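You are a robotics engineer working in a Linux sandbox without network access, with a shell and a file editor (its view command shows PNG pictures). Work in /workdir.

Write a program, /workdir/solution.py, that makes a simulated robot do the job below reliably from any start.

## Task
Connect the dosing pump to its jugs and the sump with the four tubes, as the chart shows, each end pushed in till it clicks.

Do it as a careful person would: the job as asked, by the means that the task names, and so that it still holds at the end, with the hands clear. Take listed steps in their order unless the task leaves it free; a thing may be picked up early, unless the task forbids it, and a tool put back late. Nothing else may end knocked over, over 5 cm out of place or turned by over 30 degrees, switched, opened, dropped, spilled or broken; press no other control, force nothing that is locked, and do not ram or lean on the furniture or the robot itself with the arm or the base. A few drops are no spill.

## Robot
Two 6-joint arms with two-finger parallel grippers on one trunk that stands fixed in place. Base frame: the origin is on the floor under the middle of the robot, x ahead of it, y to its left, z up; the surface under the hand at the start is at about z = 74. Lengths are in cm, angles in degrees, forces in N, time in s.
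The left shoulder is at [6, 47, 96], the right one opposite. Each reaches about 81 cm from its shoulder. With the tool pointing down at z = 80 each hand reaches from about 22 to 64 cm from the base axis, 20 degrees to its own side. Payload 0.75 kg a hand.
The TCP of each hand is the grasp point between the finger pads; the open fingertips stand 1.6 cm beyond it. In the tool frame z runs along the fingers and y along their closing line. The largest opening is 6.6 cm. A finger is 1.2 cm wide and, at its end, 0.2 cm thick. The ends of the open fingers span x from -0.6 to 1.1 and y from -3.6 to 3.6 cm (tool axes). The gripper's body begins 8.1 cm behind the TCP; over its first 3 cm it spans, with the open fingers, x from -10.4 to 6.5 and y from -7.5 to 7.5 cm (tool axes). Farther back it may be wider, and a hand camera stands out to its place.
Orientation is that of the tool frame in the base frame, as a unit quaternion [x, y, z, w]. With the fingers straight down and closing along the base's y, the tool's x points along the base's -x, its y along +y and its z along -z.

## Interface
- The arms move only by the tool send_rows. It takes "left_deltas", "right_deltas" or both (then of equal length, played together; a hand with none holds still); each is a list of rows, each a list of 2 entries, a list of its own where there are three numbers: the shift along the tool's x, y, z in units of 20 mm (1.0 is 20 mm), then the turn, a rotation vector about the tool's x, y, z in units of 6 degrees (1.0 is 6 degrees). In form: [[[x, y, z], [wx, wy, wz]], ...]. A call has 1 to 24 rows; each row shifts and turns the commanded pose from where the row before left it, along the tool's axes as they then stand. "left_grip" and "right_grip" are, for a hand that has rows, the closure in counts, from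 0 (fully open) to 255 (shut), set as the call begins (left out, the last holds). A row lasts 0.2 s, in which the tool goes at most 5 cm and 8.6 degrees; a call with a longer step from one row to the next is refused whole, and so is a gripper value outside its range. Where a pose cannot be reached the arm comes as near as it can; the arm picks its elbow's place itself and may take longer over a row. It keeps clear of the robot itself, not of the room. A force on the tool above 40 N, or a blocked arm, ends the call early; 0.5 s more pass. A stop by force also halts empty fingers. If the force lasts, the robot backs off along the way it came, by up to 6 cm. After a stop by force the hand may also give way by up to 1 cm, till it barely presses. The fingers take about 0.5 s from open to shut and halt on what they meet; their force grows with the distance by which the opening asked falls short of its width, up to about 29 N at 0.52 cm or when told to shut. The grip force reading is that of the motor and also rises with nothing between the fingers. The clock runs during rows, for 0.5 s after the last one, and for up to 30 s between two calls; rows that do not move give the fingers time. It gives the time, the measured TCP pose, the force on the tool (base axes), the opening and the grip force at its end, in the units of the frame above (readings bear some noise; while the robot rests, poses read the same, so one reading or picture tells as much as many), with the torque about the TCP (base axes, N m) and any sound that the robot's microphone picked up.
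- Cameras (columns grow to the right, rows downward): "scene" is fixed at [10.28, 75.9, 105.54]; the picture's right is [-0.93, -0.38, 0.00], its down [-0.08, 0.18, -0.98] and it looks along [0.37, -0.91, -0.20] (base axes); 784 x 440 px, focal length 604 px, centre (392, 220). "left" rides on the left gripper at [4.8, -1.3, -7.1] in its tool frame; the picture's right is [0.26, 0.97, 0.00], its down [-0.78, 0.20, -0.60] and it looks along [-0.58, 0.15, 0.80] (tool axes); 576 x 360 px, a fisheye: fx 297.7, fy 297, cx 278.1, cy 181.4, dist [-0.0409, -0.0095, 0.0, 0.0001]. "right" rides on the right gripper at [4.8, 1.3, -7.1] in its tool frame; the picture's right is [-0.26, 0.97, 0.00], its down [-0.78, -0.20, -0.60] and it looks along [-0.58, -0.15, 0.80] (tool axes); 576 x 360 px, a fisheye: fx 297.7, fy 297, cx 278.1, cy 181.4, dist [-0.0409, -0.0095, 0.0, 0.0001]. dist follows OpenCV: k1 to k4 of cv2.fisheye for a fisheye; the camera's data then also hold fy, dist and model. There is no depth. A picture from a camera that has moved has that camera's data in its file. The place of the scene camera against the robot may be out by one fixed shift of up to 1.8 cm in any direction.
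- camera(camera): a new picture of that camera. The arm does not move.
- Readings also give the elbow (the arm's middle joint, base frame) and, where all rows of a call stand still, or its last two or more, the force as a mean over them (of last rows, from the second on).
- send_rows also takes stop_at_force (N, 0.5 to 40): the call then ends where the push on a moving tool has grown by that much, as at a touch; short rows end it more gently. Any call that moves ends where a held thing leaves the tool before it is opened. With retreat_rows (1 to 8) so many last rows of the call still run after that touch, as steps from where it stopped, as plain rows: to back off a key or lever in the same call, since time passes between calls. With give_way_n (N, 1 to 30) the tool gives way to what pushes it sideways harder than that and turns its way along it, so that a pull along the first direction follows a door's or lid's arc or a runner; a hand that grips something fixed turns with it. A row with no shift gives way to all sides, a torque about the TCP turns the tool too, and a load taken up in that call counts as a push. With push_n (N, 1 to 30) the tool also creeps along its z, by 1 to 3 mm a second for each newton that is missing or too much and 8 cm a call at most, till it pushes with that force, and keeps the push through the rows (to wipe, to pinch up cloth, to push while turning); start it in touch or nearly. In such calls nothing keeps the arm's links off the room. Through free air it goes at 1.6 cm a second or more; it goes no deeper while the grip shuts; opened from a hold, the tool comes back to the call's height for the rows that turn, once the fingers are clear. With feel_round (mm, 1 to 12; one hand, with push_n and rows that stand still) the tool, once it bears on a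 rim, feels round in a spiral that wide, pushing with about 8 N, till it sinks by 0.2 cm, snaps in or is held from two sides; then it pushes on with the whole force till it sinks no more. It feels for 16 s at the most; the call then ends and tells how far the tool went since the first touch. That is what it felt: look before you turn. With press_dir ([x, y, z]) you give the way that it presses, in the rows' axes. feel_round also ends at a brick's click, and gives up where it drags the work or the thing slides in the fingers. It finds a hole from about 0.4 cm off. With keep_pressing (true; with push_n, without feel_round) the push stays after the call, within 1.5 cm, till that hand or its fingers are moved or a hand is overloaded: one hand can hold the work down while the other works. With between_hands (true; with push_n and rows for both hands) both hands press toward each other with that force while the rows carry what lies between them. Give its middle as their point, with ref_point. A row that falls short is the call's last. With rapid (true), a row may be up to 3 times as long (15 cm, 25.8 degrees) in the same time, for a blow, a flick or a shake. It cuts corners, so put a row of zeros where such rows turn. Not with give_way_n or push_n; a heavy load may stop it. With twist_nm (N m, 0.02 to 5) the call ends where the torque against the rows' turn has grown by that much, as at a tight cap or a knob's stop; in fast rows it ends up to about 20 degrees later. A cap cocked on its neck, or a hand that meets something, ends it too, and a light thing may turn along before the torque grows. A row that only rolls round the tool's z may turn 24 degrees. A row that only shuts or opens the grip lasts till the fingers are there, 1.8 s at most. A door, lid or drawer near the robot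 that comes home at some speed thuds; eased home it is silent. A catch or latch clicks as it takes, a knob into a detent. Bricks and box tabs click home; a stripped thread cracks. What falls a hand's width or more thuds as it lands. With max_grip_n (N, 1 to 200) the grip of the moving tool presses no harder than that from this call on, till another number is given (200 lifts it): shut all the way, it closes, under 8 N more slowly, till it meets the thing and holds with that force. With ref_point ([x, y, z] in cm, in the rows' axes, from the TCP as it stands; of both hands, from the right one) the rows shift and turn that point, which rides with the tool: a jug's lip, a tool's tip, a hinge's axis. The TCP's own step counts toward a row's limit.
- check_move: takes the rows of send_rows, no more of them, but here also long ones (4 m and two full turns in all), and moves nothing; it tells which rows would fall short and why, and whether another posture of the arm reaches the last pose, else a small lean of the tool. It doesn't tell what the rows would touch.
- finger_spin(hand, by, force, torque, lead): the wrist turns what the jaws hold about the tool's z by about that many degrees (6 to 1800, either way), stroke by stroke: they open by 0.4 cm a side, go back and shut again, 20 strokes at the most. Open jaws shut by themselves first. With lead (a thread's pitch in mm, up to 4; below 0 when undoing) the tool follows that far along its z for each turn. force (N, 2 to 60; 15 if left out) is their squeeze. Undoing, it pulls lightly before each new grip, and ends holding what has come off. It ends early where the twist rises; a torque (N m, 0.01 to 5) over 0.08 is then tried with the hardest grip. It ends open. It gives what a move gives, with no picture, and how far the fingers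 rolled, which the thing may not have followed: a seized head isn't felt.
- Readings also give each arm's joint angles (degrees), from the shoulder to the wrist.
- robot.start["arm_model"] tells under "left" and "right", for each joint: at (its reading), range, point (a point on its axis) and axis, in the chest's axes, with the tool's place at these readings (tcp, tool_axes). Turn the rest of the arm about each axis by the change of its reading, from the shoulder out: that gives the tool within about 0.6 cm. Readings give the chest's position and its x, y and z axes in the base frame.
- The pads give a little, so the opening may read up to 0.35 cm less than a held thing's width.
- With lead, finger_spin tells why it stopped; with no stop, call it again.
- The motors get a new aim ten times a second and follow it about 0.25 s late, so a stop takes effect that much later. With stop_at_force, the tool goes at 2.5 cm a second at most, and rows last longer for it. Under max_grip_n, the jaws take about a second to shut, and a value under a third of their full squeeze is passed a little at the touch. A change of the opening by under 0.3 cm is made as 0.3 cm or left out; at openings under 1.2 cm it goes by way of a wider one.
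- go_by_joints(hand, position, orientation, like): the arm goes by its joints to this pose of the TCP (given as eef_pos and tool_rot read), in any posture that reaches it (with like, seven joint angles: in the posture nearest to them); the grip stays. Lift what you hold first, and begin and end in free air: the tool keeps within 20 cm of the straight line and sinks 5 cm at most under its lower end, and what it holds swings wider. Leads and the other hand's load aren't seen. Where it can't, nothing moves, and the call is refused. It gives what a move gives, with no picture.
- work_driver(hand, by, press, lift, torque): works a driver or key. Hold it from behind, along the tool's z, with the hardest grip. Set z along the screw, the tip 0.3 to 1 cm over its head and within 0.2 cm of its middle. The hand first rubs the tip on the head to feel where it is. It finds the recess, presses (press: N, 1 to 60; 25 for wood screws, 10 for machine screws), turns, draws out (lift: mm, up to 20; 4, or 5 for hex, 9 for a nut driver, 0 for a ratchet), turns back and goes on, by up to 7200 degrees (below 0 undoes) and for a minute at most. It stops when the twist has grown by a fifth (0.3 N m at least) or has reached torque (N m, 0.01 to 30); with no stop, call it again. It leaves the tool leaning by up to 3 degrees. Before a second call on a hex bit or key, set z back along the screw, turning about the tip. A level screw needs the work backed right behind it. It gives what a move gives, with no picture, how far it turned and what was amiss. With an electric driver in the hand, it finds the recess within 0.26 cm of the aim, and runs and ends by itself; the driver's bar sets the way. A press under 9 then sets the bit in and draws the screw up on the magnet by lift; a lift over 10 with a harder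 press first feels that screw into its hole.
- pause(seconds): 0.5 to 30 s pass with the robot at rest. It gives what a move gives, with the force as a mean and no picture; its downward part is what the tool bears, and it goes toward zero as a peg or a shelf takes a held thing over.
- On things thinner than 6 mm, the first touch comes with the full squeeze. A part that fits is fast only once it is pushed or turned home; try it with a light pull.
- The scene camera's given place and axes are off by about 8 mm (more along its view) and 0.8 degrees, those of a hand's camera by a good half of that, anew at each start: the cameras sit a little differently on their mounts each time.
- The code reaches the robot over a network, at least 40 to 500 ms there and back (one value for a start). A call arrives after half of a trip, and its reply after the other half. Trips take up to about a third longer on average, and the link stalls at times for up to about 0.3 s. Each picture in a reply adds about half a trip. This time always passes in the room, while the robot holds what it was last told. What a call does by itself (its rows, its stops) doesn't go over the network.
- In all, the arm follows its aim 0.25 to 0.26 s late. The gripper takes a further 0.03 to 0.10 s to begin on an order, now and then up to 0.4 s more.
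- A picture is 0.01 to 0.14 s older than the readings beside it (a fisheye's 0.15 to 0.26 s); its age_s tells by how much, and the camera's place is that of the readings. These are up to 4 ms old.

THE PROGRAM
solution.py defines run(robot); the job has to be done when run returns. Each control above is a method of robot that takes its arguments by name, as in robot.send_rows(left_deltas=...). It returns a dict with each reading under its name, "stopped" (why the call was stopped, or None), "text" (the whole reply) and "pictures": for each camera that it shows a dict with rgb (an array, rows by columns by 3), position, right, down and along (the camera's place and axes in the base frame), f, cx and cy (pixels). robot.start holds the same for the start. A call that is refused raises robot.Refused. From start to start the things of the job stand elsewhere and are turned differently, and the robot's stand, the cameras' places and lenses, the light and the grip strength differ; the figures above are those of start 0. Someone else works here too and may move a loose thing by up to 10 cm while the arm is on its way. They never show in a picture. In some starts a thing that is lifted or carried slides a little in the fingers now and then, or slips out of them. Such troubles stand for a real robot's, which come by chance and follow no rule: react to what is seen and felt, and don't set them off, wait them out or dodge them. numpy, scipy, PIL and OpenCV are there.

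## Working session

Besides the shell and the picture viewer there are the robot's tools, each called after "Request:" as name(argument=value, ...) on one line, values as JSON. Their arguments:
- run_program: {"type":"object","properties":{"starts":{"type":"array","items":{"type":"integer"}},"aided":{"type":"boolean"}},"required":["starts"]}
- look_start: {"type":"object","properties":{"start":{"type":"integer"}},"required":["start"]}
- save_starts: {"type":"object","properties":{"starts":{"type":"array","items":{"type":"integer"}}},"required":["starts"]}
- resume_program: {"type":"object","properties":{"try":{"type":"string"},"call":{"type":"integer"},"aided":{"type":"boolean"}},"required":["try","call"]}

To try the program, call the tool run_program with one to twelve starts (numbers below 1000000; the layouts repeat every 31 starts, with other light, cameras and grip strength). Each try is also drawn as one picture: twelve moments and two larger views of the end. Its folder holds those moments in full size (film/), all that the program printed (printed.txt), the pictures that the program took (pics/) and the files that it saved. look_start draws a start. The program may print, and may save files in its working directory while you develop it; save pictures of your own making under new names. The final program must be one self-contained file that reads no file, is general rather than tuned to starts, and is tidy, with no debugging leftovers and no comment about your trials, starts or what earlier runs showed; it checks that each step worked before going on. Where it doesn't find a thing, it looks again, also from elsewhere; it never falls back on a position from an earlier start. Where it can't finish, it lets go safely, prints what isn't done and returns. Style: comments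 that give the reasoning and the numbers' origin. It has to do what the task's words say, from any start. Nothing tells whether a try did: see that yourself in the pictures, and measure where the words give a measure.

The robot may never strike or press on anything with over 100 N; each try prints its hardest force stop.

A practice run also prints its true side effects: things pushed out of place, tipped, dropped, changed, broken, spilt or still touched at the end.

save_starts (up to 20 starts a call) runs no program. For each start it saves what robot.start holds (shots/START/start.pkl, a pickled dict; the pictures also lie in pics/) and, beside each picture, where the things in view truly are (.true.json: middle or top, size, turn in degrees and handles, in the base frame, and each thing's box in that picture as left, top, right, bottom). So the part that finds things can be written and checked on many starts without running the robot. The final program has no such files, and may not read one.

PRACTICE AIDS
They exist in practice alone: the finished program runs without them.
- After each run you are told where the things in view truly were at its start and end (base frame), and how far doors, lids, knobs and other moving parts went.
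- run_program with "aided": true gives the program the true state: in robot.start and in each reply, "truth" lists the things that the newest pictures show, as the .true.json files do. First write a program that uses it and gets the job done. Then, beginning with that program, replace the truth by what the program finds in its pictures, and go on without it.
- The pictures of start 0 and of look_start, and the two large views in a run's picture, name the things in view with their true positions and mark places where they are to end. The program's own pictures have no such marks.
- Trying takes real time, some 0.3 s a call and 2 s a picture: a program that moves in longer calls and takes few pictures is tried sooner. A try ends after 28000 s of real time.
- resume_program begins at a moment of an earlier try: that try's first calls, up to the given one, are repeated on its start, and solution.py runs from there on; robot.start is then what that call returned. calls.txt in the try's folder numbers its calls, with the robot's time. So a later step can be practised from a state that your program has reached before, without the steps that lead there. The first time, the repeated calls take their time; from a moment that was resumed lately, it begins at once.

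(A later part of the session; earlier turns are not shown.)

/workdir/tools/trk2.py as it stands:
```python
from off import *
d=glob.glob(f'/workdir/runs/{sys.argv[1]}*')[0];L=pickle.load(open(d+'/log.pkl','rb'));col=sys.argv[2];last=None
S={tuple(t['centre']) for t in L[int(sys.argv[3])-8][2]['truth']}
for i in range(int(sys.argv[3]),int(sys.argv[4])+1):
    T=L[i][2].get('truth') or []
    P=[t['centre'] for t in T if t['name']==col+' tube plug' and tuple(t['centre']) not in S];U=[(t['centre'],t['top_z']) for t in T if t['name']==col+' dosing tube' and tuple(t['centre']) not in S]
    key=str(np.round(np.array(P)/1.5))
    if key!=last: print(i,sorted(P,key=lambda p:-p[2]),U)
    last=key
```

```bash
cd /workdir; python tools/notes.py 023
```

```text
## 023_start0
50 buffer jug L c0.2 (33,10) h-84 dip-0 40 0 held.77 n-100 d-160 <13:.63 16:-1.05!>
97 pump B in R c0.2 (35,-1) h-169 dip38 40 0
   112 P: pump B in: the plug is not in the fingers
125 pump B in R c0.8 (40,6) h169 dip43 40 -20 held.54 n20 <3:.09 5:.14 7:.15> held.63 @0.20 0 <3:0.05 5:0.08 7:0.08> held.58 @-0.15 0 <3:.02 5:.01 7:0.00> held.61 @0.03 0.17 <3:0.03 5:0.03 7:0.03> held.61 @0.03 -0.17 <3:0.02 5:0.03 7:0.02> held.61 @0.35 0 <3:0.03 5:0.03 7:0.03> held.61 @-0.30 0 <16:.50 19:-1.01!>
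235 calcium jug L c0.0 (34,-6) h-105 dip-1 40 0
   235 P: calcium jug: no clear way for the right arm
   237 P: Giving up the tube from the calcium jug to the pump A in: the red plug is not to be found
   237 P: The right hand stays where it is: no clear way for the right arm
237 sump A R c0.3 (32,-23) h91 dip1 40 0 held.76 n100 d160 <13:.55 16:.96!>
287 pump A out R c0.5 (39,-12) h173 dip32 40 0
   300 P: pump A out: the plug is not in the fingers
311 pump A out R c3.7 (37,-18) h-163 dip29 33 20 held.39
   323 P: pump A out: the plug lies askew in the fingers
334 pump A out R c4.0 (37,-18) h-169 dip27 33 20 held.63 n-10 <19:.56 22:.86 25:-1.32> SHOULDER <22:.43 26:.78!>
382 sump B R c1.4 (38,-21) h88 dip-0 40 -10 held.86 n100 d160 <13:.57 16:.82 19:-1.21> SHOULDER
   426 P: sump B: the plug does not stand in the sump B
   450 P: Giving up the tube from the sump B to the pump B out: the blue plug is not to be found
   451 P: No plug has clicked into: calcium jug, pump A in, pump B out, sump B
## 023_start1
50 buffer jug L c0.3 (34,-1) h-111 dip1 40 0 held.80 n-100 d-170 <16:.55 19:.98!>
97 pump B in L c1.2 (39,12) h160 dip45 40 0 held.73 n-10 <16:.62 19:.96!>
133 calcium jug L c0.0 (42,2) h-86 dip1 40 0 held.86 n-110 d-170 <13:.57 16:.97!>
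180 pump A in L c0.3 (40,23) h143 dip32 40 0 held.85 n10 <13:.58 16:-1.13!>
214 sump A R c0.3 (38,-18) h91 dip-0 40 0 held.87 n110 d170 <13:.60 16:-1.04!>
265 pump A out L c1.4 (40,0) h88 dip27 33 -10 held.82 n0 <16:.60 19:.92!>
302 sump B R c2.9 (45,-17) h74 dip-0 40 -10
   306 P: sump B: the plug does not lie as it did
312 sump B R c4.1 (46,-16) h24 dip-26 20 -10 DETOUR
   321 P: sump B: the hand met something on its way down
327 sump B R c7.2 (47,-17) h10 dip-7 33 10 held.68 n100 d170 <3:.05 5:.05 7:.06> @0.20 0 <3:.05 5:.06 7:.07> @-0.15 0 <3:.06 5:.06 7:.07> @0.03 0.17 <3:0.01 5:.06 7:.07> @0.03 -0.17 <3:.06 5:.07 7:.08> @0.35 0 <3:.04 5:.04 7:.05> @-0.30 0 <13:.63 16:-1.01!>
   463 P: Giving up the tube from the sump B to the pump B out: the blue plug is not to be found
   464 P: No plug has clicked into: pump B out
## 023_start13
50 buffer jug L c0.3 (35,6) h-87 dip-0 40 0 held.80 n-110 d-170 <16:.60 19:-1.01!>
97 pump B in L c1.6 (39,15) h136 dip34 40 0 held.77 n-10 <16:.89 19:-1.26!>
134 calcium jug L c2.0 (45,3) h-83 dip-0 33 10 held.86 n-100 d-170 <10:.56 13:-1.03!>
180 pump A in L c0.8 (42,23) h139 dip36 33 0 held.66 n10 <19:.65 22:-1.19!>
217 sump A R c0.3 (37,-12) h77 dip0 40 0 held.73 n110 d170 <13:.48 16:.88!>
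264 pump A out R c4.1 (35,-4) h177 dip37 40 -20
   278 P: pump A out: the plug is not in the fingers
289 pump A out L c1.5 (38,-4) h173 dip33 33 10 held.65 n-10 <16:.58 19:-1.08!>
325 sump B R c0.1 (35,-2) h92 dip0 40 0
   328 P: sump B: the plug does not lie as it did
334 sump B R c3.8 (41,-2) h83 dip-3 40 0 held.77 n110 d170 <13:.46 16:.91!>
379 pump B out R c1.3 (35,-20) h-136 dip31 33 0 held.51 n-10 <13:.62 16:-1.01!>
   416 P: All eight plugs clicked home.
## 023_start14
50 calcium jug L c0.1 (34,-10) h-104 dip1 40 0 held.76 n-110 d-170 <13:.61 16:-1.02!>
99 pump A in L c1.4 (37,18) h136 dip37 40 0 held.73 n-10 <13:.55 16:.93!>
134 buffer jug R c4.8 (39,-4) h-116 dip0 -10 0 DETOUR
   137 P: buffer jug: the plug does not lie as it did
143 buffer jug L c0.6 (37,-4) h-94 dip1 40 0 held.80 n-90 d-170 <13:.58 16:.98!>
190 pump B in R c0.2 (36,2) h139 dip23 40 -10 held.79 n60 <13:.59 16:-1.00!>
227 sump A R c0.3 (34,-24) h70 dip0 40 0 held.76 n100 d160 <13:.53 16:.94!>
289 pump A out R c1.3 (43,-8) h79 dip25 33 0 held.79 n0 <19:.43 22:.68 25:.99> SHOULDER <22:.22 26:.46 30:.48> SHOULDER
   341 P: pump A out: the plug does not stand in the pump A out
   362 P: Giving up the tube from the sump A to the pump A out: the red plug is not to be found
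363 sump B R c0.1 (37,-18) h68 dip0 40 0 held.79 n100 d170 <16:.59 19:-1.08!>
413 pump B out R c1.6 (35,-32) h-138 dip43 33 0 held.46 n0 <22:.55 25:-1.06!>
   452 P: No plug has clicked into: pump A out
## 023_start19
50 buffer jug L c0.5 (33,3) h-100 dip-0 40 0 held.85 n-90 d-170 <13:.58 16:.94!>
100 pump B in L c0.8 (41,6) h-162 dip35 40 0 held.65 n10 <13:.60 16:.97!>
135 calcium jug L c0.4 (37,7) h-72 dip-0 40 0 held.79 n-110 d-170 <13:.67 16:-1.05!>
181 pump A in L c0.1 (32,31) h132 dip32 40 0 held.87 n30 <10:.58 13:.96!>
214 sump A R c0.3 (35,-13) h78 dip0 40 0 held.80 n70 d150 <16:.57 19:.99!>
   276 P: Giving up the tube from the sump A to the pump A out: the red plug lies where it cannot be taken
277 sump B R c0.3 (39,-0) h77 dip0 40 0 held.73 n100 d170 <16:.60 19:-1.02!>
323 pump B out R c0.8 (37,-16) h-141 dip34 33 0 held.48 n0 <16:.59 19:.96!>
   359 P: No plug has clicked into: pump A out
## 023_start4
50 buffer jug L c0.5 (28,22) h-80 dip-0 40 0 held.86 n-90 d-170 <13:.63 16:-1.01!>
97 pump B in L c0.2 (35,17) h147 dip33 40 0 held.77 n20 <13:.51 16:.93!>
133 calcium jug L c0.0 (37,17) h-76 dip0 40 0 held.77 n-110 d-170 <16:.60 19:.98!>
179 pump A in L c0.1 (33,30) h141 dip32 40 0 held.80 n30 <22:.66 25:-1.21!>
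216 sump A R c0.3 (29,8) h104 dip0 40 0 held.79 n100 d160 <13:.51 16:.93!>
   280 P: Giving up the tube from the sump A to the pump A out: the red plug is not to be found
281 sump B R c0.4 (38,-6) h68 dip0 40 0 held.69 n100 d170 <13:.54 16:.93!>
332 pump B out R c0.7 (38,1) h88 dip10 40 0 held.89 n0 <13:.46 16:.87!>
   369 P: No plug has clicked into: pump A out
```

```bash
cd /workdir/tools; for x in "023_start19 red 228 276" "023_start4 red 230 280" "023_start14 red 240 290"; do set -- $x; echo "# $x"; python notes.py $1 $3 $4 | grep "hang\|insert\|new" | cut -c1-110; python trk2.py $x | cut -c1-150; done
```

```text
# 023_start19 red 228 276
230 hang [31.00 -10.00 111.00] 150.00 0 [55.85 21.61 48.24 .19 109.35 161.04]
232 hang [31.00 -10.00 111.00] 150.00 0 [55.40 21.67 47.72 1.11 109.92 -13.29]
233 hang [31.00 -10.00 111.00] 150.00 0 [69.79 -13.44 114.58 -55.10 38.21 7.72]
234 hang [42.78 -7.45 111.00] 150.00 0 [52.02 1.80 97.00 -37.67 26.89 -16.06]
235 hang [47.98 -10.45 92.54] 150.00 0 [43.97 18.03 112.91 -140.62 13.31 86.78]
235 insert sump A right 70
239 hold change .33
241 hold change .39
244 hold change .40
261 new? ()
263 new? ()
265 new? ()
267 new? ()
269 new? ()
271 new? ()
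273 new? ()
276 new? (([49.02 4.49 76.67] [-.30 .13 -.94] .75))
228 [[35.4, -13.0, 79.1], [31.0, -11.7, 74.8]] [([30.6, -23.4, 75.7], 79.0)]
229 [[35.7, -13.0, 91.3], [30.5, -10.3, 75.0]] [([32.3, -22.3, 82.1], 91.2)]
230 [[31.4, -9.5, 111.3], [24.2, -19.7, 81.3]] [([28.8, -19.9, 100.4], 113.4)]
231 [[31.0, -10.3, 111.5], [38.6, -8.7, 80.9]] [([36.3, -3.6, 99.6], 113.6)]
232 [[31.1, -10.2, 111.5], [37.8, -5.2, 80.7]] [([34.5, -1.9, 99.7], 113.6)]
233 [[31.0, -10.6, 110.5], [31.5, -0.6, 79.3]] [([26.7, -3.8, 98.4], 112.8)]
234 [[43.7, -8.4, 110.9], [38.2, 1.5, 78.6]] [([37.6, -2.5, 98.5], 113.2)]
235 [[48.2, -10.6, 92.8], [45.1, 4.1, 75.7]] [([38.5, -1.8, 88.3], 95.3)]
236 [[50.3, -13.6, 92.6], [47.7, 4.4, 75.6]] [([43.0, -3.9, 89.3], 96.5)]
237 [[51.1, -15.3, 92.3], [48.1, 4.2, 75.8]] [([45.2, -5.2, 90.5], 97.2)]
238 [[51.1, -16.0, 89.7], [50.1, 11.3, 83.2], [48.1, 4.0, 75.7]] [([44.7, -6.0, 89.1], 94.7)]
240 [[52.7, -12.8, 88.5], [50.1, 11.3, 83.2], [48.5, 4.4, 76.0]] [([47.6, -1.8, 90.8], 96.3)]
241 [[52.7, -12.8, 88.5], [50.1, 11.3, 83.2], [49.1, 4.4, 76.0]] [([50.0, -1.0, 90.9], 96.8)]
243 [[52.5, -13.0, 87.4], [50.1, 11.3, 83.2], [49.2, 4.4, 76.0]] [([50.6, 21.1, 94.0], 99.9), ([50.3, -1.1, 90.6], 96.8)]
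252 [[52.5, -13.1, 86.2], [50.1, 11.3, 83.2], [49.2, 4.4, 76.0]] [([50.6, 21.1, 94.0], 99.9), ([50.2, -1.3, 90.2], 96.5)]
# 023_start4 red 230 280
231 hang [31.00 -10.00 111.00] 160.00 0 [55.35 21.06 49.59 .91 111.09 133.68]
233 hang [31.00 -10.00 111.00] 160.00 0 [55.81 20.60 50.14 .92 111.35 -43.79]
234 hang [31.00 -10.00 111.00] 160.00 0 [59.12 -12.78 104.00 -11.28 45.59 -55.78]
235 hang [37.80 -9.52 111.00] 160.00 0 [49.10 -4.14 95.79 -.41 44.38 -70.21]
236 hang [43.44 -11.58 92.52] 160.00 0 [40.50 11.03 113.30 30.12 13.10 -106.38]
236 insert sump A right 100
239 hold change .30
241 hold change .29
244 hold change .60
260 new? ()
262 new? ()
264 new? ()
266 new? ()
268 new? ()
270 new? ()
272 new? ()
274 new? ()
276 new? ()
278 new? ()
280 new? ()
230 [[28.2, 7.7, 90.2], [22.8, 8.6, 75.0]] [([29.2, -1.9, 81.2], 90.2)]
231 [[30.4, -9.9, 110.3], [28.8, -19.5, 79.6]] [([32.5, -19.2, 99.0], 112.6)]
232 [[30.0, -9.8, 110.4], [37.0, -6.2, 79.9]] [([32.5, -2.1, 98.5], 112.6)]
233 [[29.9, -9.8, 110.4], [34.4, -2.6, 79.5]] [([29.2, -1.4, 98.4], 112.6)]
234 [[30.3, -10.2, 111.1], [27.3, -0.5, 79.3]] [([24.3, -4.9, 98.7], 113.3)]
235 [[37.3, -9.6, 110.6], [30.1, -0.4, 78.3]] [([30.2, -5.0, 98.0], 112.8)]
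236 [[42.9, -11.5, 92.5], [34.9, 4.0, 75.2]] [([31.9, -7.5, 85.7], 94.9)]
237 [[47.9, -16.6, 91.6], [38.3, 6.7, 75.3]] [([40.2, -7.5, 87.5], 96.2)]
238 [[47.9, -16.3, 90.2], [38.2, 6.6, 75.3]] [([39.8, -7.9, 86.6], 94.9)]
240 [[47.4, -13.4, 88.5], [38.6, 7.1, 75.3]] [([38.5, -6.3, 86.2], 93.3)]
243 [[47.5, -13.6, 87.4], [38.7, 7.2, 75.3]] [([38.4, -6.4, 85.7], 92.2)]
252 [[47.4, -13.5, 86.2], [38.9, 7.3, 75.2]] [([38.2, -6.5, 84.9], 91.0)]
265 [[47.4, -13.5, 85.7], [44.7, 15.1, 75.0]] [([42.3, -0.8, 84.0], 90.2)]
267 [[47.4, -13.5, 85.7], [44.6, 13.9, 75.0]] [([42.0, -2.6, 82.6], 90.3)]
# 023_start14 red 240 290
242 hang [31.00 -26.45 111.00] 160.00 0 [39.33 -6.16 85.70 2.25 101.65 143.18]
244 hang [31.00 -26.45 111.00] 160.00 0 [38.71 -5.45 84.88 2.29 102.91 -62.10]
245 hang [31.00 -26.45 111.00] 160.00 0 [30.28 -35.56 121.99 19.49 51.37 -95.70]
246 hang [40.04 -26.45 111.00] 160.00 0 [19.40 -18.67 110.21 30.02 51.58 -110.58]
247 hang [45.68 -28.51 92.51] 160.00 0 [12.69 1.75 125.78 67.99 29.61 -161.11]
247 insert sump A right 100
250 hold change .94
252 hold change .70
255 hold change .72
271 new? ()
273 new? ()
275 new? ()
277 new? ()
279 new? ()
281 new? ()
283 new? ()
285 new? ()
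287 new? ()
289 new? (([42.73 -8.40 75.41] [.17 .89 -.42] .63))
240 [[33.1, -23.4, 78.7], [28.9, -22.1, 74.8]] [([28.1, -33.7, 75.5], 78.7)]
241 [[33.2, -23.3, 90.7], [28.5, -20.5, 75.0]] [([29.3, -32.5, 82.0], 90.7)]
242 [[30.3, -25.7, 110.5], [23.1, -39.2, 80.6]] [([27.9, -36.8, 99.7], 112.8)]
243 [[30.3, -26.2, 110.5], [38.4, -25.0, 79.8]] [([35.3, -19.8, 98.5], 112.7)]
244 [[30.4, -26.3, 110.6], [34.8, -19.0, 79.6]] [([29.6, -17.9, 98.5], 112.8)]
245 [[30.5, -26.1, 111.1], [27.9, -16.5, 79.4]] [([24.7, -20.9, 98.7], 113.4)]
246 [[39.9, -26.1, 110.6], [32.4, -16.8, 78.5]] [([32.8, -21.5, 98.2], 113.0)]
247 [[45.3, -28.0, 92.7], [37.4, -11.5, 75.2]] [([34.6, -23.4, 85.7], 95.1)]
248 [[50.5, -32.7, 92.0], [40.4, -9.7, 75.3]] [([42.9, -23.8, 87.6], 96.6)]
249 [[50.2, -32.6, 90.3], [40.4, -9.8, 75.3]] [([42.3, -24.3, 86.6], 94.9)]
250 [[50.2, -32.6, 90.3], [40.4, -9.7, 75.3]] [([42.3, -24.3, 86.6], 94.9)]
251 [[49.9, -29.9, 88.6], [40.7, -9.3, 75.3]] [([41.1, -22.9, 86.1], 93.3)]
254 [[50.0, -29.9, 87.6], [40.9, -9.1, 75.3]] [([41.1, -22.8, 85.7], 92.3)]
259 [[49.9, -29.9, 86.7], [41.3, -8.8, 75.2]] [([40.9, -22.7, 85.0], 91.4)]
263 [[49.9, -29.9, 86.2], [41.8, -8.2, 75.2]] [([41.3, -22.7, 84.1], 90.9)]
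```

```bash
cd /workdir; ls; ls src tools runs | head -100; wc -l src/*.py; cat solution.py
```

```text
dev_solution.py
final.py
held.pkl
pics
runs
shots
solution.py
src
src_021
start0
tools
v
runs:
003_start1
004_start0
005_start0
005_start1
006_start0
006_start1
006_start3
006_start4
007_start0
008_start0
009_start0
010_start0
011_start0
012_start0
013_start0
014_start0
015_start0
016_start0
017_start0
018_start32
018_start36
018_start37
018_start44
018_start46
018_start54
018_start57
018_start58
019_start19
019_start4
020_start19
020_start4
021_start13
021_start19
021_start27
021_start4
022_start0
022_start13
022_start14
022_start19
022_start27
022_start4
023_start0
023_start1
023_start13
023_start14
023_start19
023_start4

src:
__pycache__
p1_arm.py
p2_see.py
p3_map.py
p4_room.py
p5_job.py

tools:
__pycache__
arm.py
build.py
cam.py
crop.py
dbg.py
dev.py
dev2.py
ed.py
evheld.py
kin.py
lay.py
mkheld.py
mont.py
notes.py
off.py
ov.py
rec.py
sh2.py
show.py
t1.py
t10.py
t11.py
t12.py
t13.py
t2.py
t3.py
t4.py
t5.py
t6.py
t7.py
t8.py
t9.py
trk.py
trk2.py
tune.py
vis0.py
  308 src/p1_arm.py
  361 src/p2_see.py
  144 src/p3_map.py
  261 src/p4_room.py
  538 src/p5_job.py
 1612 total
import sys;sys.path.insert(0,'/workdir/tools');sys.path.insert(0,'/workdir/src')
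import dbg,p5_job
def run(robot): dbg.harness(p5_job,robot)
```

```bash
cd /workdir; cat src/p5_job.py
```

```text
from p4_room import *  # PART
from dbg import note  # DEBUG

# ---------------------------------------------------------------------------------------
# The job
# ---------------------------------------------------------------------------------------

# Where the left hand looks first; the right hand does the mirror image. Each is a target, the
# distance from it, and the hand's azimuth, tilt and roll: varied, so that every joint's error shows.
SURVEY = [((36, 12, 74), 36, 0, 0, 0), ((35, -8, 74), 33, -90, 20, -90), ((50, 2, 82), 30, -50, 20, -50),
          ((51, 22, 84), 27, 0, 0, 0), ((47, 32, 84), 27, -30, 10, 60), ((51, 20, 84), 23, -100, 35, 180),
          ((50, -6, 82), 27, -90, 48, 180), ((36, -6, 74), 29, -100, 38, 180), ((31, 14, 74), 30, -110, 30, 180),
          ((46, 30, 84), 25, -90, 25, 0), ((50, -2, 82), 28, -40, 30, 0)]
OPEN = 6.6
USUAL_LEAN = 40
# A 39 cm tube hangs clear of the table from this height, its free plug that far to the side of
# the held one. Once that is in its port, the free one stands some 19 cm off, propped on its pin.
HANG_HEIGHT, HANG_ASIDE, REST_DISTANCE, REST_DIP = 111.0, 8.0, 19.0, np.radians(38)


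class PortGone(Trouble):
    """A port is not seen where it should be."""


class Job:
    def __init__(self, robot):
        self.robot, self.room = robot, Room()
        self.left, self.right = self.arms = [Arm(robot, hand) for hand in SIDE]
        self.cameras = {arm: Camera(arm) for arm in self.arms}
        self.parked = set()

    # ---- moving and looking ----

    def go(self, arm, goal, point=ORIGIN, **options):
        """A move through free air, on the lowest arch that keeps clear of everything."""
        outline = hand_outline(arm.side, max(arm.opening, options.get("grip", 0)))
        ends = min(2.5, *(self.room.clearance(arm, q, outline) for q in (arm.q, goal)))
        best = -np.inf, None
        for lift in (0, 4, 8, 13, 20):
            path = arm.route(arm.q, goal, point, lift)
            room_left = min(self.room.clearance(arm, q, outline) for q in path) - lift / 1000
            if room_left > best[0] and min(map(joint_margin, path[:-1]), default=0) > -8:
                best = room_left, path
            if best[0] > ends - 0.3:
                break
        if best[0] < min(ends - 0.3, 0.5):
            raise Trouble(f"no clear way for the {arm.hand} arm")
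        arm.travel(best[1], **options)

    def use(self, arm):
        """Only one arm is ever over the table; the other waits by its shoulder."""
        for other in self.arms:
            if other is not arm:
                self.park(other)
        self.parked.discard(arm)

    def park(self, arm):
        if arm not in self.parked:
            self.go(arm, arm.joints_for(np.array([22.0, 42 * arm.side, 106]), FINGERS_DOWN), grip=OPEN)
            self.parked.add(arm)

    def look(self, arm):
        return self.cameras[arm].look()

    def viewpoint(self, arm, target, distance, azimuth, tilt, roll):
        """Joint angles that put the target just beyond the fingertips in the picture."""
        axes = rot_z(np.radians(azimuth)) @ rot_y(-np.radians(tilt)) @ FINGERS_DOWN @ rot_z(np.radians(roll))
        sight = axes @ unit(np.array([-0.42, 0.11 * arm.side, 0.9]))
        return arm.joints_for(target - sight * distance, axes, self.cameras[arm].mount()[0]), sight

    def look_at(self, arm, target, distance, earlier=()):
        """A steep, unobstructed view of a target, from a direction unlike the earlier views'."""
        self.use(arm)
        outline, options = hand_outline(arm.side, OPEN), []
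        for azimuth in range(-150, 151, 30):
            for tilt in (0, 20, 40):
                for roll in (0, 90, 180, -90) if tilt else (0,):
                    q, sight = self.viewpoint(arm, target, distance, azimuth, tilt, roll)
                    if joint_margin(q) > 5 and sight[2] < -0.75:
                        apart = min((np.degrees(np.arccos(min(1, sight @ unit(target - view.centre))))
                                     for view in earlier), default=90)
                        options.append((0.3 * abs(q - arm.q).max() + 3 * (1 + sight[2]) + 3 * shortfall(apart, 35, 0),
                                        q, sight))
        for _, q, sight in sorted(options, key=lambda option: option[0]):
            line = target - sight * np.arange(7, distance, 1.0)[:, None]
            if self.room.clearance(arm, q, outline) > 4 and self.room.distance(line) > 1.5:
                self.go(arm, q, grip=OPEN)
                return self.look(arm)
        raise Trouble(f"the {arm.hand} hand has no view of {np.round(target)}")

    def nearer_arm(self, point):
        return self.left if point[1] > 0 else self.right

    # ---- finding things ----

    def survey(self):
        """Calibrates both arms and finds the jugs, the pump, the sump and the plugs."""
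        calibration = Calibration(self.arms)
        for arm in self.arms:
            self.use(arm)
            for target, distance, azimuth, tilt, roll in SURVEY:
                s = arm.side
                q, _ = self.viewpoint(arm, np.array(target) * [1, s, 1], distance, azimuth * s, tilt, roll * s)
                self.go(arm, q, grip=OPEN)
                calibration.add(self.look(arm))
        miss = calibration.finish()
        note("survey", miss, [(m.kind, len(m.sightings)) for m in calibration.marks])  # DEBUG
        note("plugs", [(m.colour, m.centre, bearing(m.axis)) for m in calibration.marks if m.kind == "plug"])  # DEBUG
        if miss > 1.5:
            raise Trouble("the pictures do not agree with each other")
        self.room.plugs = [Plug(m.colour, m.centre, m.axis) for m in calibration.marks
                           if m.kind == "plug" and len(m.sightings) > 1]
        missing = [thing for thing in self.room.things if not thing.locate(calibration.marks)]
        # The things stand in a row from left to right, which says where to look for one.
        for thing, y in zip(self.room.things, (26, 13, -5, -27)):
            if thing in missing:
                self.find_thing(thing, np.array([50.0, y, thing.top]))
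        x, y, _ = self.room.pump.position
        self.room.walls.append((x + 13, x + 40, y - 25, y + 25, 101))

    def find_thing(self, thing, around):
        """Looks for a thing from several sides, at a place first and then round about it."""
        calibration, views = Calibration(self.arms, freedom=0.02), []
        for shift in ((0, 0), (0, 0), (0, 9), (0, -9), (7, 0), (-7, 0), (0, 9), (0, -9)):
            target = around + [*shift, 0]
            try:
                views.append(self.look_at(self.nearer_arm(around), target, 28, views[-2:]))
            except Trouble:
                continue
            calibration.add(views[-1])
            calibration.finish()
            if thing.locate(calibration.marks):
                return
        raise Trouble(f"the {thing.name} is not to be found")

    def see_plugs(self, views, colour, around, radius):
        """Plugs in any attitude that the last view and an earlier one both show."""
        found = []
        for view in views:
            if colour not in view.plugs:
                view.plugs[colour] = find_plugs(view, colour, (0, 25, 45, 65), near=(around, radius), least=0.3)[:6]
        for other in views[:-1]:
            for a in views[-1].plugs[colour]:
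                for b in other.plugs[colour]:
                    rays = np.column_stack([unit(a.centre - views[-1].centre), -unit(b.centre - other.centre)])
                    lengths = np.linalg.lstsq(rays, other.centre - views[-1].centre, rcond=None)[0]
                    ends = np.array([views[-1].centre, other.centre]) + (rays * lengths * [1, -1]).T
                    if np.linalg.norm(ends[0] - ends[1]) > 0.6 or not 0.2 < ends[0][2] - TABLE < 12:
                        continue
                    # The axis lies in one plane through each camera.
                    planes = unit(np.cross(rays.T, [a.axis, b.axis]))
                    axis = unit(np.linalg.solve(planes.T @ planes + 0.03 * np.eye(3), a.axis + b.axis))
                    plug = fit_plug([views[-1], other], Plug(colour, ends.mean(0), axis), UP, (0.5, 0.5, 0.5, 20, 20),
                                    (3, 2, 1.5, 1.5))
                    if plug.score > 0.55:
                        found.append(plug)
        plugs = []
        for plug in sorted(found, key=lambda p: -p.score):
            if all(np.linalg.norm(plug.centre - p.centre) > 1.2 for p in plugs):
                plugs.append(plug)
        return plugs

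    def find_new(self, colour, expected):
        """Free plugs near a place that belong to none of the tubes still waiting, the nearest
        first. The other tube of a colour lies the opposite way round, even if it has been pushed."""
        views, arm = [], self.nearer_arm(expected)
        seated = [port.centre for thing in self.room.things for port in thing.ports if port.taken]
        for shift in ((0, 0), (0, 0), (0, 0), (0, 8), (0, -8), (7, 0), (-5, 0), (0, 14), (0, -14), (8, 8), (8, -8)):
            try:
                views.append(self.look_at(arm, np.r_[expected[:2] + shift, TABLE + 1], 27, views[-2:]))
            except Trouble:
                continue
            plugs = [p for p in self.see_plugs(views, colour, expected, 30)
                     if all(np.linalg.norm(p.centre - centre) > 2.5 for centre in seated)
                     and not any(old.colour == colour and np.linalg.norm(p.centre - old.centre) < 12
                                 and p.axis @ old.axis > 0.7 for old in self.room.plugs)]
            note("new?", [(p.centre, p.axis, p.score) for p in plugs])  # DEBUG
            if plugs:
                return sorted(plugs, key=lambda p: np.linalg.norm(p.centre - expected))
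        raise Trouble(f"the {colour} plug is not to be found")

    # ---- taking a plug and laying it down ----

    def pick(self, arm, plug, lean, roll, opening):
        """Takes a plug and lifts it a little. Returns how it lies in the fingers."""
        self.use(arm)
        known, views = plug, []
        spread = (1, 1, 0.1, 15, 2) if abs(plug.axis[2]) < 0.1 else (1, 1, 0.5, 15, 15)
        for height in (11, 5):
            goal = arm.joints_for(plug.at(GRIP_ALONG) + UP * height, pick_axes(plug, lean, roll), GRIP_POINT)
            if joint_margin(goal) < 0:
                continue
            self.go(arm, goal, GRIP_POINT, grip=OPEN if height > 6 else opening, rest=2)
            views.append(self.look(arm))
            guesses = [plug]
            if len(views) == 1:
                dip = np.arcsin(-plug.axis[2])
                guesses += find_plugs(views[0], plug.colour, [np.degrees(dip)], plug.centre[2] - rest_height(dip),
                                      (plug.centre, 2.5), 0.25)[:2]
            plug = max((fit_plug(views, guess, UP, spread, (6, 4, 3, 2, 1.5, 1.5)) for guess in guesses),
                       key=lambda fit: fit.score)
            note("pick view", plug.centre - known.centre, plug.axis, plug.score, plug=plug)  # DEBUG
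            if plug.score < 0.45 or plug.axis @ known.axis < 0.9:
                raise Trouble("the plug does not lie as it did")
        axes, place = pick_axes(plug, lean, roll), plug.at(GRIP_ALONG)
        points = place + (hand_outline(arm.side, opening) - GRIP_POINT) @ axes.T
        if self.room.distance(points, table=False, loose=False) < 0.1:
            raise Trouble("the plug lies nearer to something than it seemed")
        place = place + UP * max(0, TABLE + 0.12 - points[:, 2].min())
        arm.move(place + UP * 2.5, axes, GRIP_POINT)
        for height in (1.3, 0.5, 0, 0):
            arm.nudge(place + UP * height, GRIP_POINT, free=height > 0)
            if np.linalg.norm(arm.pose(GRIP_POINT)[0] - place - UP * height) > 0.55:
                self.room.caution += 0.7
                raise Trouble("the hand met something on its way down")
        position, now = arm.pose()
        held = plug.moved(-now.T @ position, now.T)
        arm.set_grip(0)
        # The pads close on the plug's sides, which centres it and squares it between them.
        held = Plug(plug.colour, held.centre * [1, 0, 1], unit(held.axis * [1, 0, 1]))
        note("closed", arm.opening, held.centre, held.axis)  # DEBUG
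        arm.move(place + UP * 4, axes, GRIP_POINT)
        return Hold(arm, held, self.look(arm))

    def let_go(self, arm):
        """Opens just enough to clear the plug and draws the fingers back along their length."""
        arm.relax()
        arm.set_grip(2.6)
        position, axes = arm.pose()
        for way in (-axes[:, 2] * 3, -axes[:, 2] * 9):
            goal = arm.joints_for(position + way, axes)
            if joint_margin(goal) > 0:
                arm.travel(arm.route(arm.q, goal, ORIGIN), step=1.5)

    def rise(self, arm, height):
        """Goes straight up, as far toward that height as the arm reaches."""
        position, axes = arm.pose()
        for part in (1, 0.6, 0.3):
            goal = arm.joints_for(position + UP * height * part, axes)
            if joint_margin(goal) > 0 and abs(goal - arm.q).max() < 1:
                arm.travel(arm.route(arm.q, goal, ORIGIN), step=2.5)
                return

    def lay_down(self, arm, held, port, anchor):
        """Lays the held plug on the table, in the open, where the usual grasp can take it to a
        port. If its tube is in a port already, that is the anchor."""
        now = held.moved(*arm.pose())
        lean = np.degrees(np.arcsin(held.axis[2]))
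        spots = []
        for x in range(28, 44, 3):
            for y in np.arange(-12, 13, 3) + np.clip(now.centre[1], -26, 26):
                for swing in range(0, 360, 30):
                    laid = Plug(held.colour, np.array([x, y, TABLE + BODY_RADIUS]), heading(bearing(now.axis) + swing))
                    cost = np.linalg.norm((laid.centre - now.centre)[:2]) / 15 - laid.axis @ now.axis
                    if anchor is not None:
                        span = (laid.centre - anchor) * [1, 1, 0]
                        cost += shortfall(-np.linalg.norm(span), -18, -25) - 2 * laid.axis @ unit(span)
                    spots.append((cost, laid))
        options = []
        for cost, laid in sorted(spots, key=lambda spot: spot[0])[:250]:
            cost += 2 * shortfall(self.room.distance(np.array([laid.at(-1), laid.at(2)]), table=False), 4, 1.5)
            if cost == np.inf or any(cost > option[0] for option in options):
                continue
            puts = pick_options(self.room, arm, laid, [np.clip(lean, -15, 42)])
            if puts:
                ways = self.ways_to_connect(laid, port, anchor, [USUAL_LEAN])
                options.append((cost + puts[0][0] + (ways[0][0] if ways else 9), laid, puts[0][1:3]))
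        if not options:
            raise Trouble("there is no room to lay the plug down")
        _, laid, grasp = min(options, key=lambda option: option[0])
        note("lay down", laid.centre, laid.axis, grasp)  # DEBUG
< truncated lines 272-273 >
...m, arm.joints_for(laid.centre + UP * 3, axes, held.centre), held.centre, step=2)
        arm.move(laid.centre + UP * 0.5, axes, held.centre, step=1)
        self.let_go(arm)
        return laid.centre

    # ---- putting a plug into a port ----

    def rest_place(self, first, second):
        """Where a tube's free end should come to lie once the other is in the first port: in
        the open, where some arm can take it and bring it to the second port."""
        options, inward = [], np.sign(first.centre[1] - second.centre[1])
        for angle in range(-20, 61, 10):
            direction = heading(180 + inward * angle)
            centre = first.centre + direction * REST_DISTANCE
            centre[2] = TABLE + rest_height(REST_DIP)
            mate = Plug(first.colour, centre, direction * np.cos(REST_DIP) - UP * np.sin(REST_DIP))
            ways = self.ways_to_connect(mate, second, first.centre, [USUAL_LEAN])
            # The table ends at about x = 21, and the plug may be pushed 6 cm farther out at first.
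            crowding = ((max(0, 13 - self.room.distance(centre[None] + UP, table=False, loose=False)) / 3) ** 2
                        + (max(0, 5 - self.room.tube_distance(centre[None])) / 5) ** 2
                        + (max(0, 29 - centre[0]) / 2) ** 2)
            options.append((min(ways[0][0] if ways else 3, 3) + crowding + ((angle - 10) / 40) ** 2, tuple(centre)))
        return np.array(min(options)[1])

    def ways_to_connect(self, plug, port, toward, leans):
        """Ways to take a plug to a port as (cost, arm, (lean, roll, opening)), best first."""
        ways = []
        for arm in self.arms:
            for lean in leans:
                picks = pick_options(self.room, arm, plug, [lean])
                puts = picks and insert_options(self.room, arm, ideal_hold(plug.colour, lean), port, toward)
                if puts:
                    ways.append((picks[0][0] + puts[0][0] + ((lean - USUAL_LEAN) / 12) ** 2, arm, picks[0][1:]))
        return sorted(ways, key=lambda way: way[0])

    def lay_out_mate(self, arm, hold, port, azimuth, rest):
        """Lifts the whole tube by the held plug and sets its free end down at its place of rest.
        A tube arches to the side that its plug's tail last leaned to, and the arch then follows
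        any turn of the upright plug. So the hand does all its turning first, high up in the
        open, and comes down with the tail leaning toward that place."""
        away = unit((rest - port.centre) * [1, 1, 0])
        over = np.r_[(rest - away * HANG_ASIDE)[:2], HANG_HEIGHT]
        clear = np.array([31.0, arm.side * max(arm.side * over[1], 10), HANG_HEIGHT])
        hinge = np.cross(unit((clear - SHOULDER[arm.hand]) * [1, 1, 0]), UP)
        # Each stage lists its orientations by preference; the first within reach is taken.
        stages = [(clear, [turn(hinge * tilt) @ rot_z(np.radians(tail)) @ FINGERS_DOWN for tilt in (0, 0.2, 0.4, 0.6)], 1)
                  for tail in (bearing(-arm.pose()[1] @ hold.plug.axis), azimuth)]
        leaning = [turn(np.cross(UP, away) * lean) @ upright_axes(hold.plug, azimuth) for lean in (0.9, 0.7, 0.5, 0.3)]
        stages += [(clear, leaning, 3), (over, leaning, 6), (port.centre + away * 5 + UP * 8, leaning, 1)]
        self.rise(arm, 12)
        for place, orientations, pause in stages:
            for axes in orientations:
                goal = arm.joints_for(place, axes, GRIP_POINT)
                if joint_margin(goal) > 3 and (place is clear or abs(goal - arm.q).max() < 2):
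                    self.go(arm, goal, GRIP_POINT, step=2, rest=pause)
                    note("hang", place, bearing(away), [a is axes for a in orientations].index(True), np.degrees(arm.q))  # DEBUG
                    break

    def see_port(self, view, port, centre, search):
        """The port's ring in a close view, which measures it from the same place as the pin."""
        on_jug = port.thing.kind == "jug"
        if search:
            seen = [view.on_plane(view.project(c), port.thing.top)
                    for *look, c in find_rings(view, centre[:2] - 4, centre[:2] + 4) if look == [port.colour, on_jug]]
            centre = next((c for c in seen if np.linalg.norm(c - centre) < 1.5), centre)
        centre, share = fit_ring([view], port.colour, on_jug, centre, (0.3, 0.3, 0.15), (6, 4, 2, 2, 1.5))
        note("ring", centre - port.centre, share)  # DEBUG
        if share < 0.4:
            raise PortGone(f"the {port.name} is not where it was")
        return centre

    def approach(self, arm, hold, port, azimuths):
        """Brings the pin close over the ring, from another side if a tube hides it. The camera
        sees the ring only from behind or from very near, just beyond the pin."""
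        for azimuth in azimuths:
            ahead, centre = heading(azimuth), port.centre
            note("insert", port.name, arm.hand, azimuth)  # DEBUG
            try:
                self.go(arm, arm.joints_for(centre + UP * 5.5 - ahead * 3, upright_axes(hold.plug, azimuth), hold.tip),
                        hold.tip, step=2.5)
                for back, height in ((3, 3.5), (0, 1.8)):
                    arm.move(centre + UP * height - ahead * back, upright_axes(hold.plug, azimuth), hold.tip,
                             step=1.5, rest=2)
                    view = self.look(arm)
                    hold.update(view)
                    centre = self.see_port(view, port, centre, back > 0)
                return azimuth, centre
            except PortGone:
                if azimuth == azimuths[-1]:
                    raise
                self.rise(arm, 3)

    def insert(self, arm, hold, port, azimuths):
        """Sets the pin into the hole by sight and presses the plug home."""
        azimuth, centre = self.approach(arm, hold, port, azimuths)
        ahead, arm.heard = heading(azimuth), ""
        # The pictures tell least along the line of sight, so further attempts vary that first.
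        for forth, aside in ((0.03, 0), (0.2, 0), (-0.15, 0), (0.03, 0.17), (0.03, -0.17), (0.35, 0), (-0.3, 0)):
            if (arm.pose()[1] @ hold.plug.axis)[2] > -np.cos(np.radians(2)):
                arm.move(centre + UP * 1.8, upright_axes(hold.plug, azimuth), hold.tip, step=1)
            for height in (1.2, 0.8):
                arm.nudge(centre + UP * height, hold.tip, rest=2)
            view = self.look(arm)
            hold.update(view)
            centre = self.see_port(view, port, centre, False)
            target = centre + ahead * forth + np.cross(UP, ahead) * aside
            for height in (0.5, 0.25, 0.1, -0.05):
                arm.nudge(target + UP * height, hold.tip, free=height > 0.2)
            note("at", forth, aside, arm.pose(hold.tip)[0] - centre, arm.pose()[1] @ hold.plug.axis)  # DEBUG
            # Under 7 N a pin sinks 0.3 to 0.5 cm into its hole; on the rim it stays where it is.
            axes = arm.pose()[1]
            if self.press(arm, axes, hold.tip, port, target, (3, 5, 7)) > 0.22:
                # From here on the pin grips hard enough to lift a jug, so it is never drawn out.
                port.taken = True
                self.press(arm, axes, hold.tip, port, target, (10, 13, 16, 19, 22, 25))
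                if "snap" not in arm.heard:
                    self.push_on_shoulder(arm, hold.plug, port, centre, azimuth)
                port.clicked = "snap" in arm.heard
                return
            arm.relax()
            arm.nudge(centre + UP * 0.6, hold.tip, free=False)
        raise Trouble(f"the plug does not go into the {port.name}")

    def press(self, arm, axes, tip, port, centre, forces):
        """Presses with each force in turn, till the click or till the pin seems to be deeper
        than it can go. Returns how deep it is."""
        push = -UP
        if port.thing.kind == "pump":
            # The pump's ports stand 1.5 cm out over its foot and 10 cm above it: a push that
            # leans backward by about that ratio does not tip it.
            push = push + 0.15 * rot_z(port.thing.yaw)[:, 0]
        for force in forces:
            arm.press(np.r_[centre[:2], arm.pose(tip)[0][2] - 0.15], axes, tip, push * force)
            depth = centre[2] - arm.pose(tip)[0][2]
            note("press", force, arm.pose(tip)[0] - centre, arm.force, arm.heard)  # DEBUG
            if "snap" in arm.heard or depth > SEATED_DEPTH + 0.25:
                break
        return depth

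    def push_on_shoulder(self, arm, held, port, centre, azimuth):
        """For a plug that slides in the fingers before it clicks. They take it anew by its thin
        tail, which also sets it straight, and bear on the body's shoulder below."""
        axes = upright_axes(held, azimuth)
        # The fingers' lowest corner lies 0.85 cm below the grip point.
        tip = GRIP_POINT + held.axis * (0.85 - SHOULDER_AT + PIN_TIP)
        for ease in (0, 0.15, -0.15):
            note("shoulder", ease)  # DEBUG
            arm.relax()
            arm.set_grip(2.4)
            target = centre + heading(azimuth) * ease
            arm.move(target + UP * 0.6, axes, tip, step=0.8)
            for _ in range(2):
                arm.nudge(target - UP * 0.1, tip, free=False)
            arm.set_grip(0)
            if abs(arm.opening - 2 * TAIL_RADIUS) > 0.3:
                port.taken = arm.opening > 2 * TAIL_RADIUS
                raise Trouble(f"the plug does not stand in the {port.name}")
            self.press(arm, arm.pose()[1], tip, port, target, (6, 12, 17, 22, 26, 30))
            if "snap" in arm.heard:
                return

    # ---- one tube ----

    def choose(self, plugs, port, toward):
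        """The best arm, plug and grasp for a port, and whether that grasp will do for putting it in.
        A plug that lies too near something is taken with steeper fingers and laid in the open."""
        ways, waiting = [], self.room.plugs
        self.room.plugs = waiting + plugs
        for plug in plugs:
            ways += [(cost, arm, plug, grasp, True)
                     for cost, arm, grasp in self.ways_to_connect(plug, port, toward, (USUAL_LEAN, 33, 47))]
            ways += [(4 + cost + ((lean - 20) / 40) ** 2, arm, plug, (lean, *grasp), False) for arm in self.arms
                     for cost, lean, *grasp in pick_options(self.room, arm, plug, (40, 30, 20, 10, 0, -10))]
        self.room.plugs = waiting
        if not ways:
            raise Trouble(f"the {port.colour} plug lies where it cannot be taken")
        note("way", port.name, *[(w[0], w[1].hand, w[2].centre, w[2].axis, w[3], w[4]) for w in [min(ways, key=lambda w: w[0])]])  # DEBUG
        return min(ways, key=lambda way: way[0])[1:]

    def recover(self, arm, hold, port, anchor):
        """Empties the hand after a mishap. Returns where the plug is likely to be."""
        arm.relax()
        if hold is not None and arm.opening > HELD_WIDTH / 2 and arm.opening < 2:
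            self.rise(arm, 5)
            return self.lay_down(arm, hold.plug, port, anchor)
        place = arm.pose(GRIP_POINT)[0]
        if arm.opening < 2:
            if place[2] < TABLE + 8:
                arm.move(place - UP * max(0, place[2] - TABLE - 2.5), arm.pose()[1], GRIP_POINT, step=1)
            self.let_go(arm)
        self.rise(arm, 8)
        return place

    def attach(self, port, plugs, around, anchor=None, second=None):
        """Gets one of a tube's free plugs into a port; if none is known, they are sought around
        a place. The tube's other end is either in a port already (the anchor) or still has to
        go to the second port. Returns where that end is."""
        self.room.caution = 0.0
        for _ in range(7):
            plugs = plugs or self.find_new(port.colour, around)[:2 if second else 1]
            toward = self.rest_place(port, second) if second else anchor
            arm, plug, grasp, direct = self.choose(plugs, port, toward)
            plugs, hold = [], None
            try:
                hold = self.pick(arm, plug, *grasp)
                options = insert_options(self.room, arm, hold.plug, port, toward) if direct else []
                if not options:
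                    around = self.lay_down(arm, hold.plug, port, anchor)
                    continue
                azimuths = [options[0][1]] + [a for _, a in options if abs(a - options[0][1]) >= 30][:1]
                if second:
                    self.lay_out_mate(arm, hold, port, azimuths[0], toward)
                self.insert(arm, hold, port, azimuths)
            except Trouble as trouble:
                print(f"{port.name}: {trouble}")
                if not port.taken:
                    around = self.recover(arm, hold, port, anchor)
                    if isinstance(trouble, PortGone):
                        self.find_thing(port.thing, port.centre)
                    continue
            self.let_go(arm)
            return toward
        raise Trouble(f"no plug could be put into the {port.name}")

    def connect(self, first, second, plugs):
        self.room.plugs = [p for p in self.room.plugs if p not in plugs]
        rest = self.attach(first, plugs, second.centre - [15, 0, 0], second=second)
        self.attach(second, [], rest, anchor=first.centre)

    def free_hands(self):
        for arm in self.arms:
            try:
                if arm.opening < 2:
                    self.let_go(arm)
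                self.park(arm)
            except Trouble as trouble:
                print(f"The {arm.hand} hand stays where it is: {trouble}")

    def plan(self):
        """The tubes to fit as (first port, second port, plugs). Two tubes lie on each side, their
        plugs pointing inward. The nearer is taken first, which makes room for the other."""
        room, steps = self.room, []
        a_in, a_out, b_in, b_out = room.pump.ports
        for side, lines in ((1, [(room.calcium.ports[0], a_in), (room.buffer.ports[0], b_in)]),
                            (-1, [(room.sump.ports[0], a_out), (room.sump.ports[1], b_out)])):
            tubes = [(first, second, [p for p in room.plugs if p.colour == first.colour and p.axis[1] * side < 0])
                     for first, second in lines]
            steps += sorted(tubes, key=lambda tube: min((p.centre[0] for p in tube[2]), default=99))
        return steps


def run(robot):
    job = Job(robot)
    try:
        job.survey()
        for first, second, plugs in job.plan():
            try:
                job.connect(first, second, plugs)
            except Trouble as trouble:
                print(f"Giving up the tube from the {first.name} to the {second.name}: {trouble}")
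                job.free_hands()
    except Trouble as trouble:
        print(f"Giving up: {trouble}")
    job.free_hands()
    missing = [port.name for thing in job.room.things for port in thing.ports if not port.clicked]
    print("No plug has clicked into: " + ", ".join(missing) if missing else "All eight plugs clicked home.")
```

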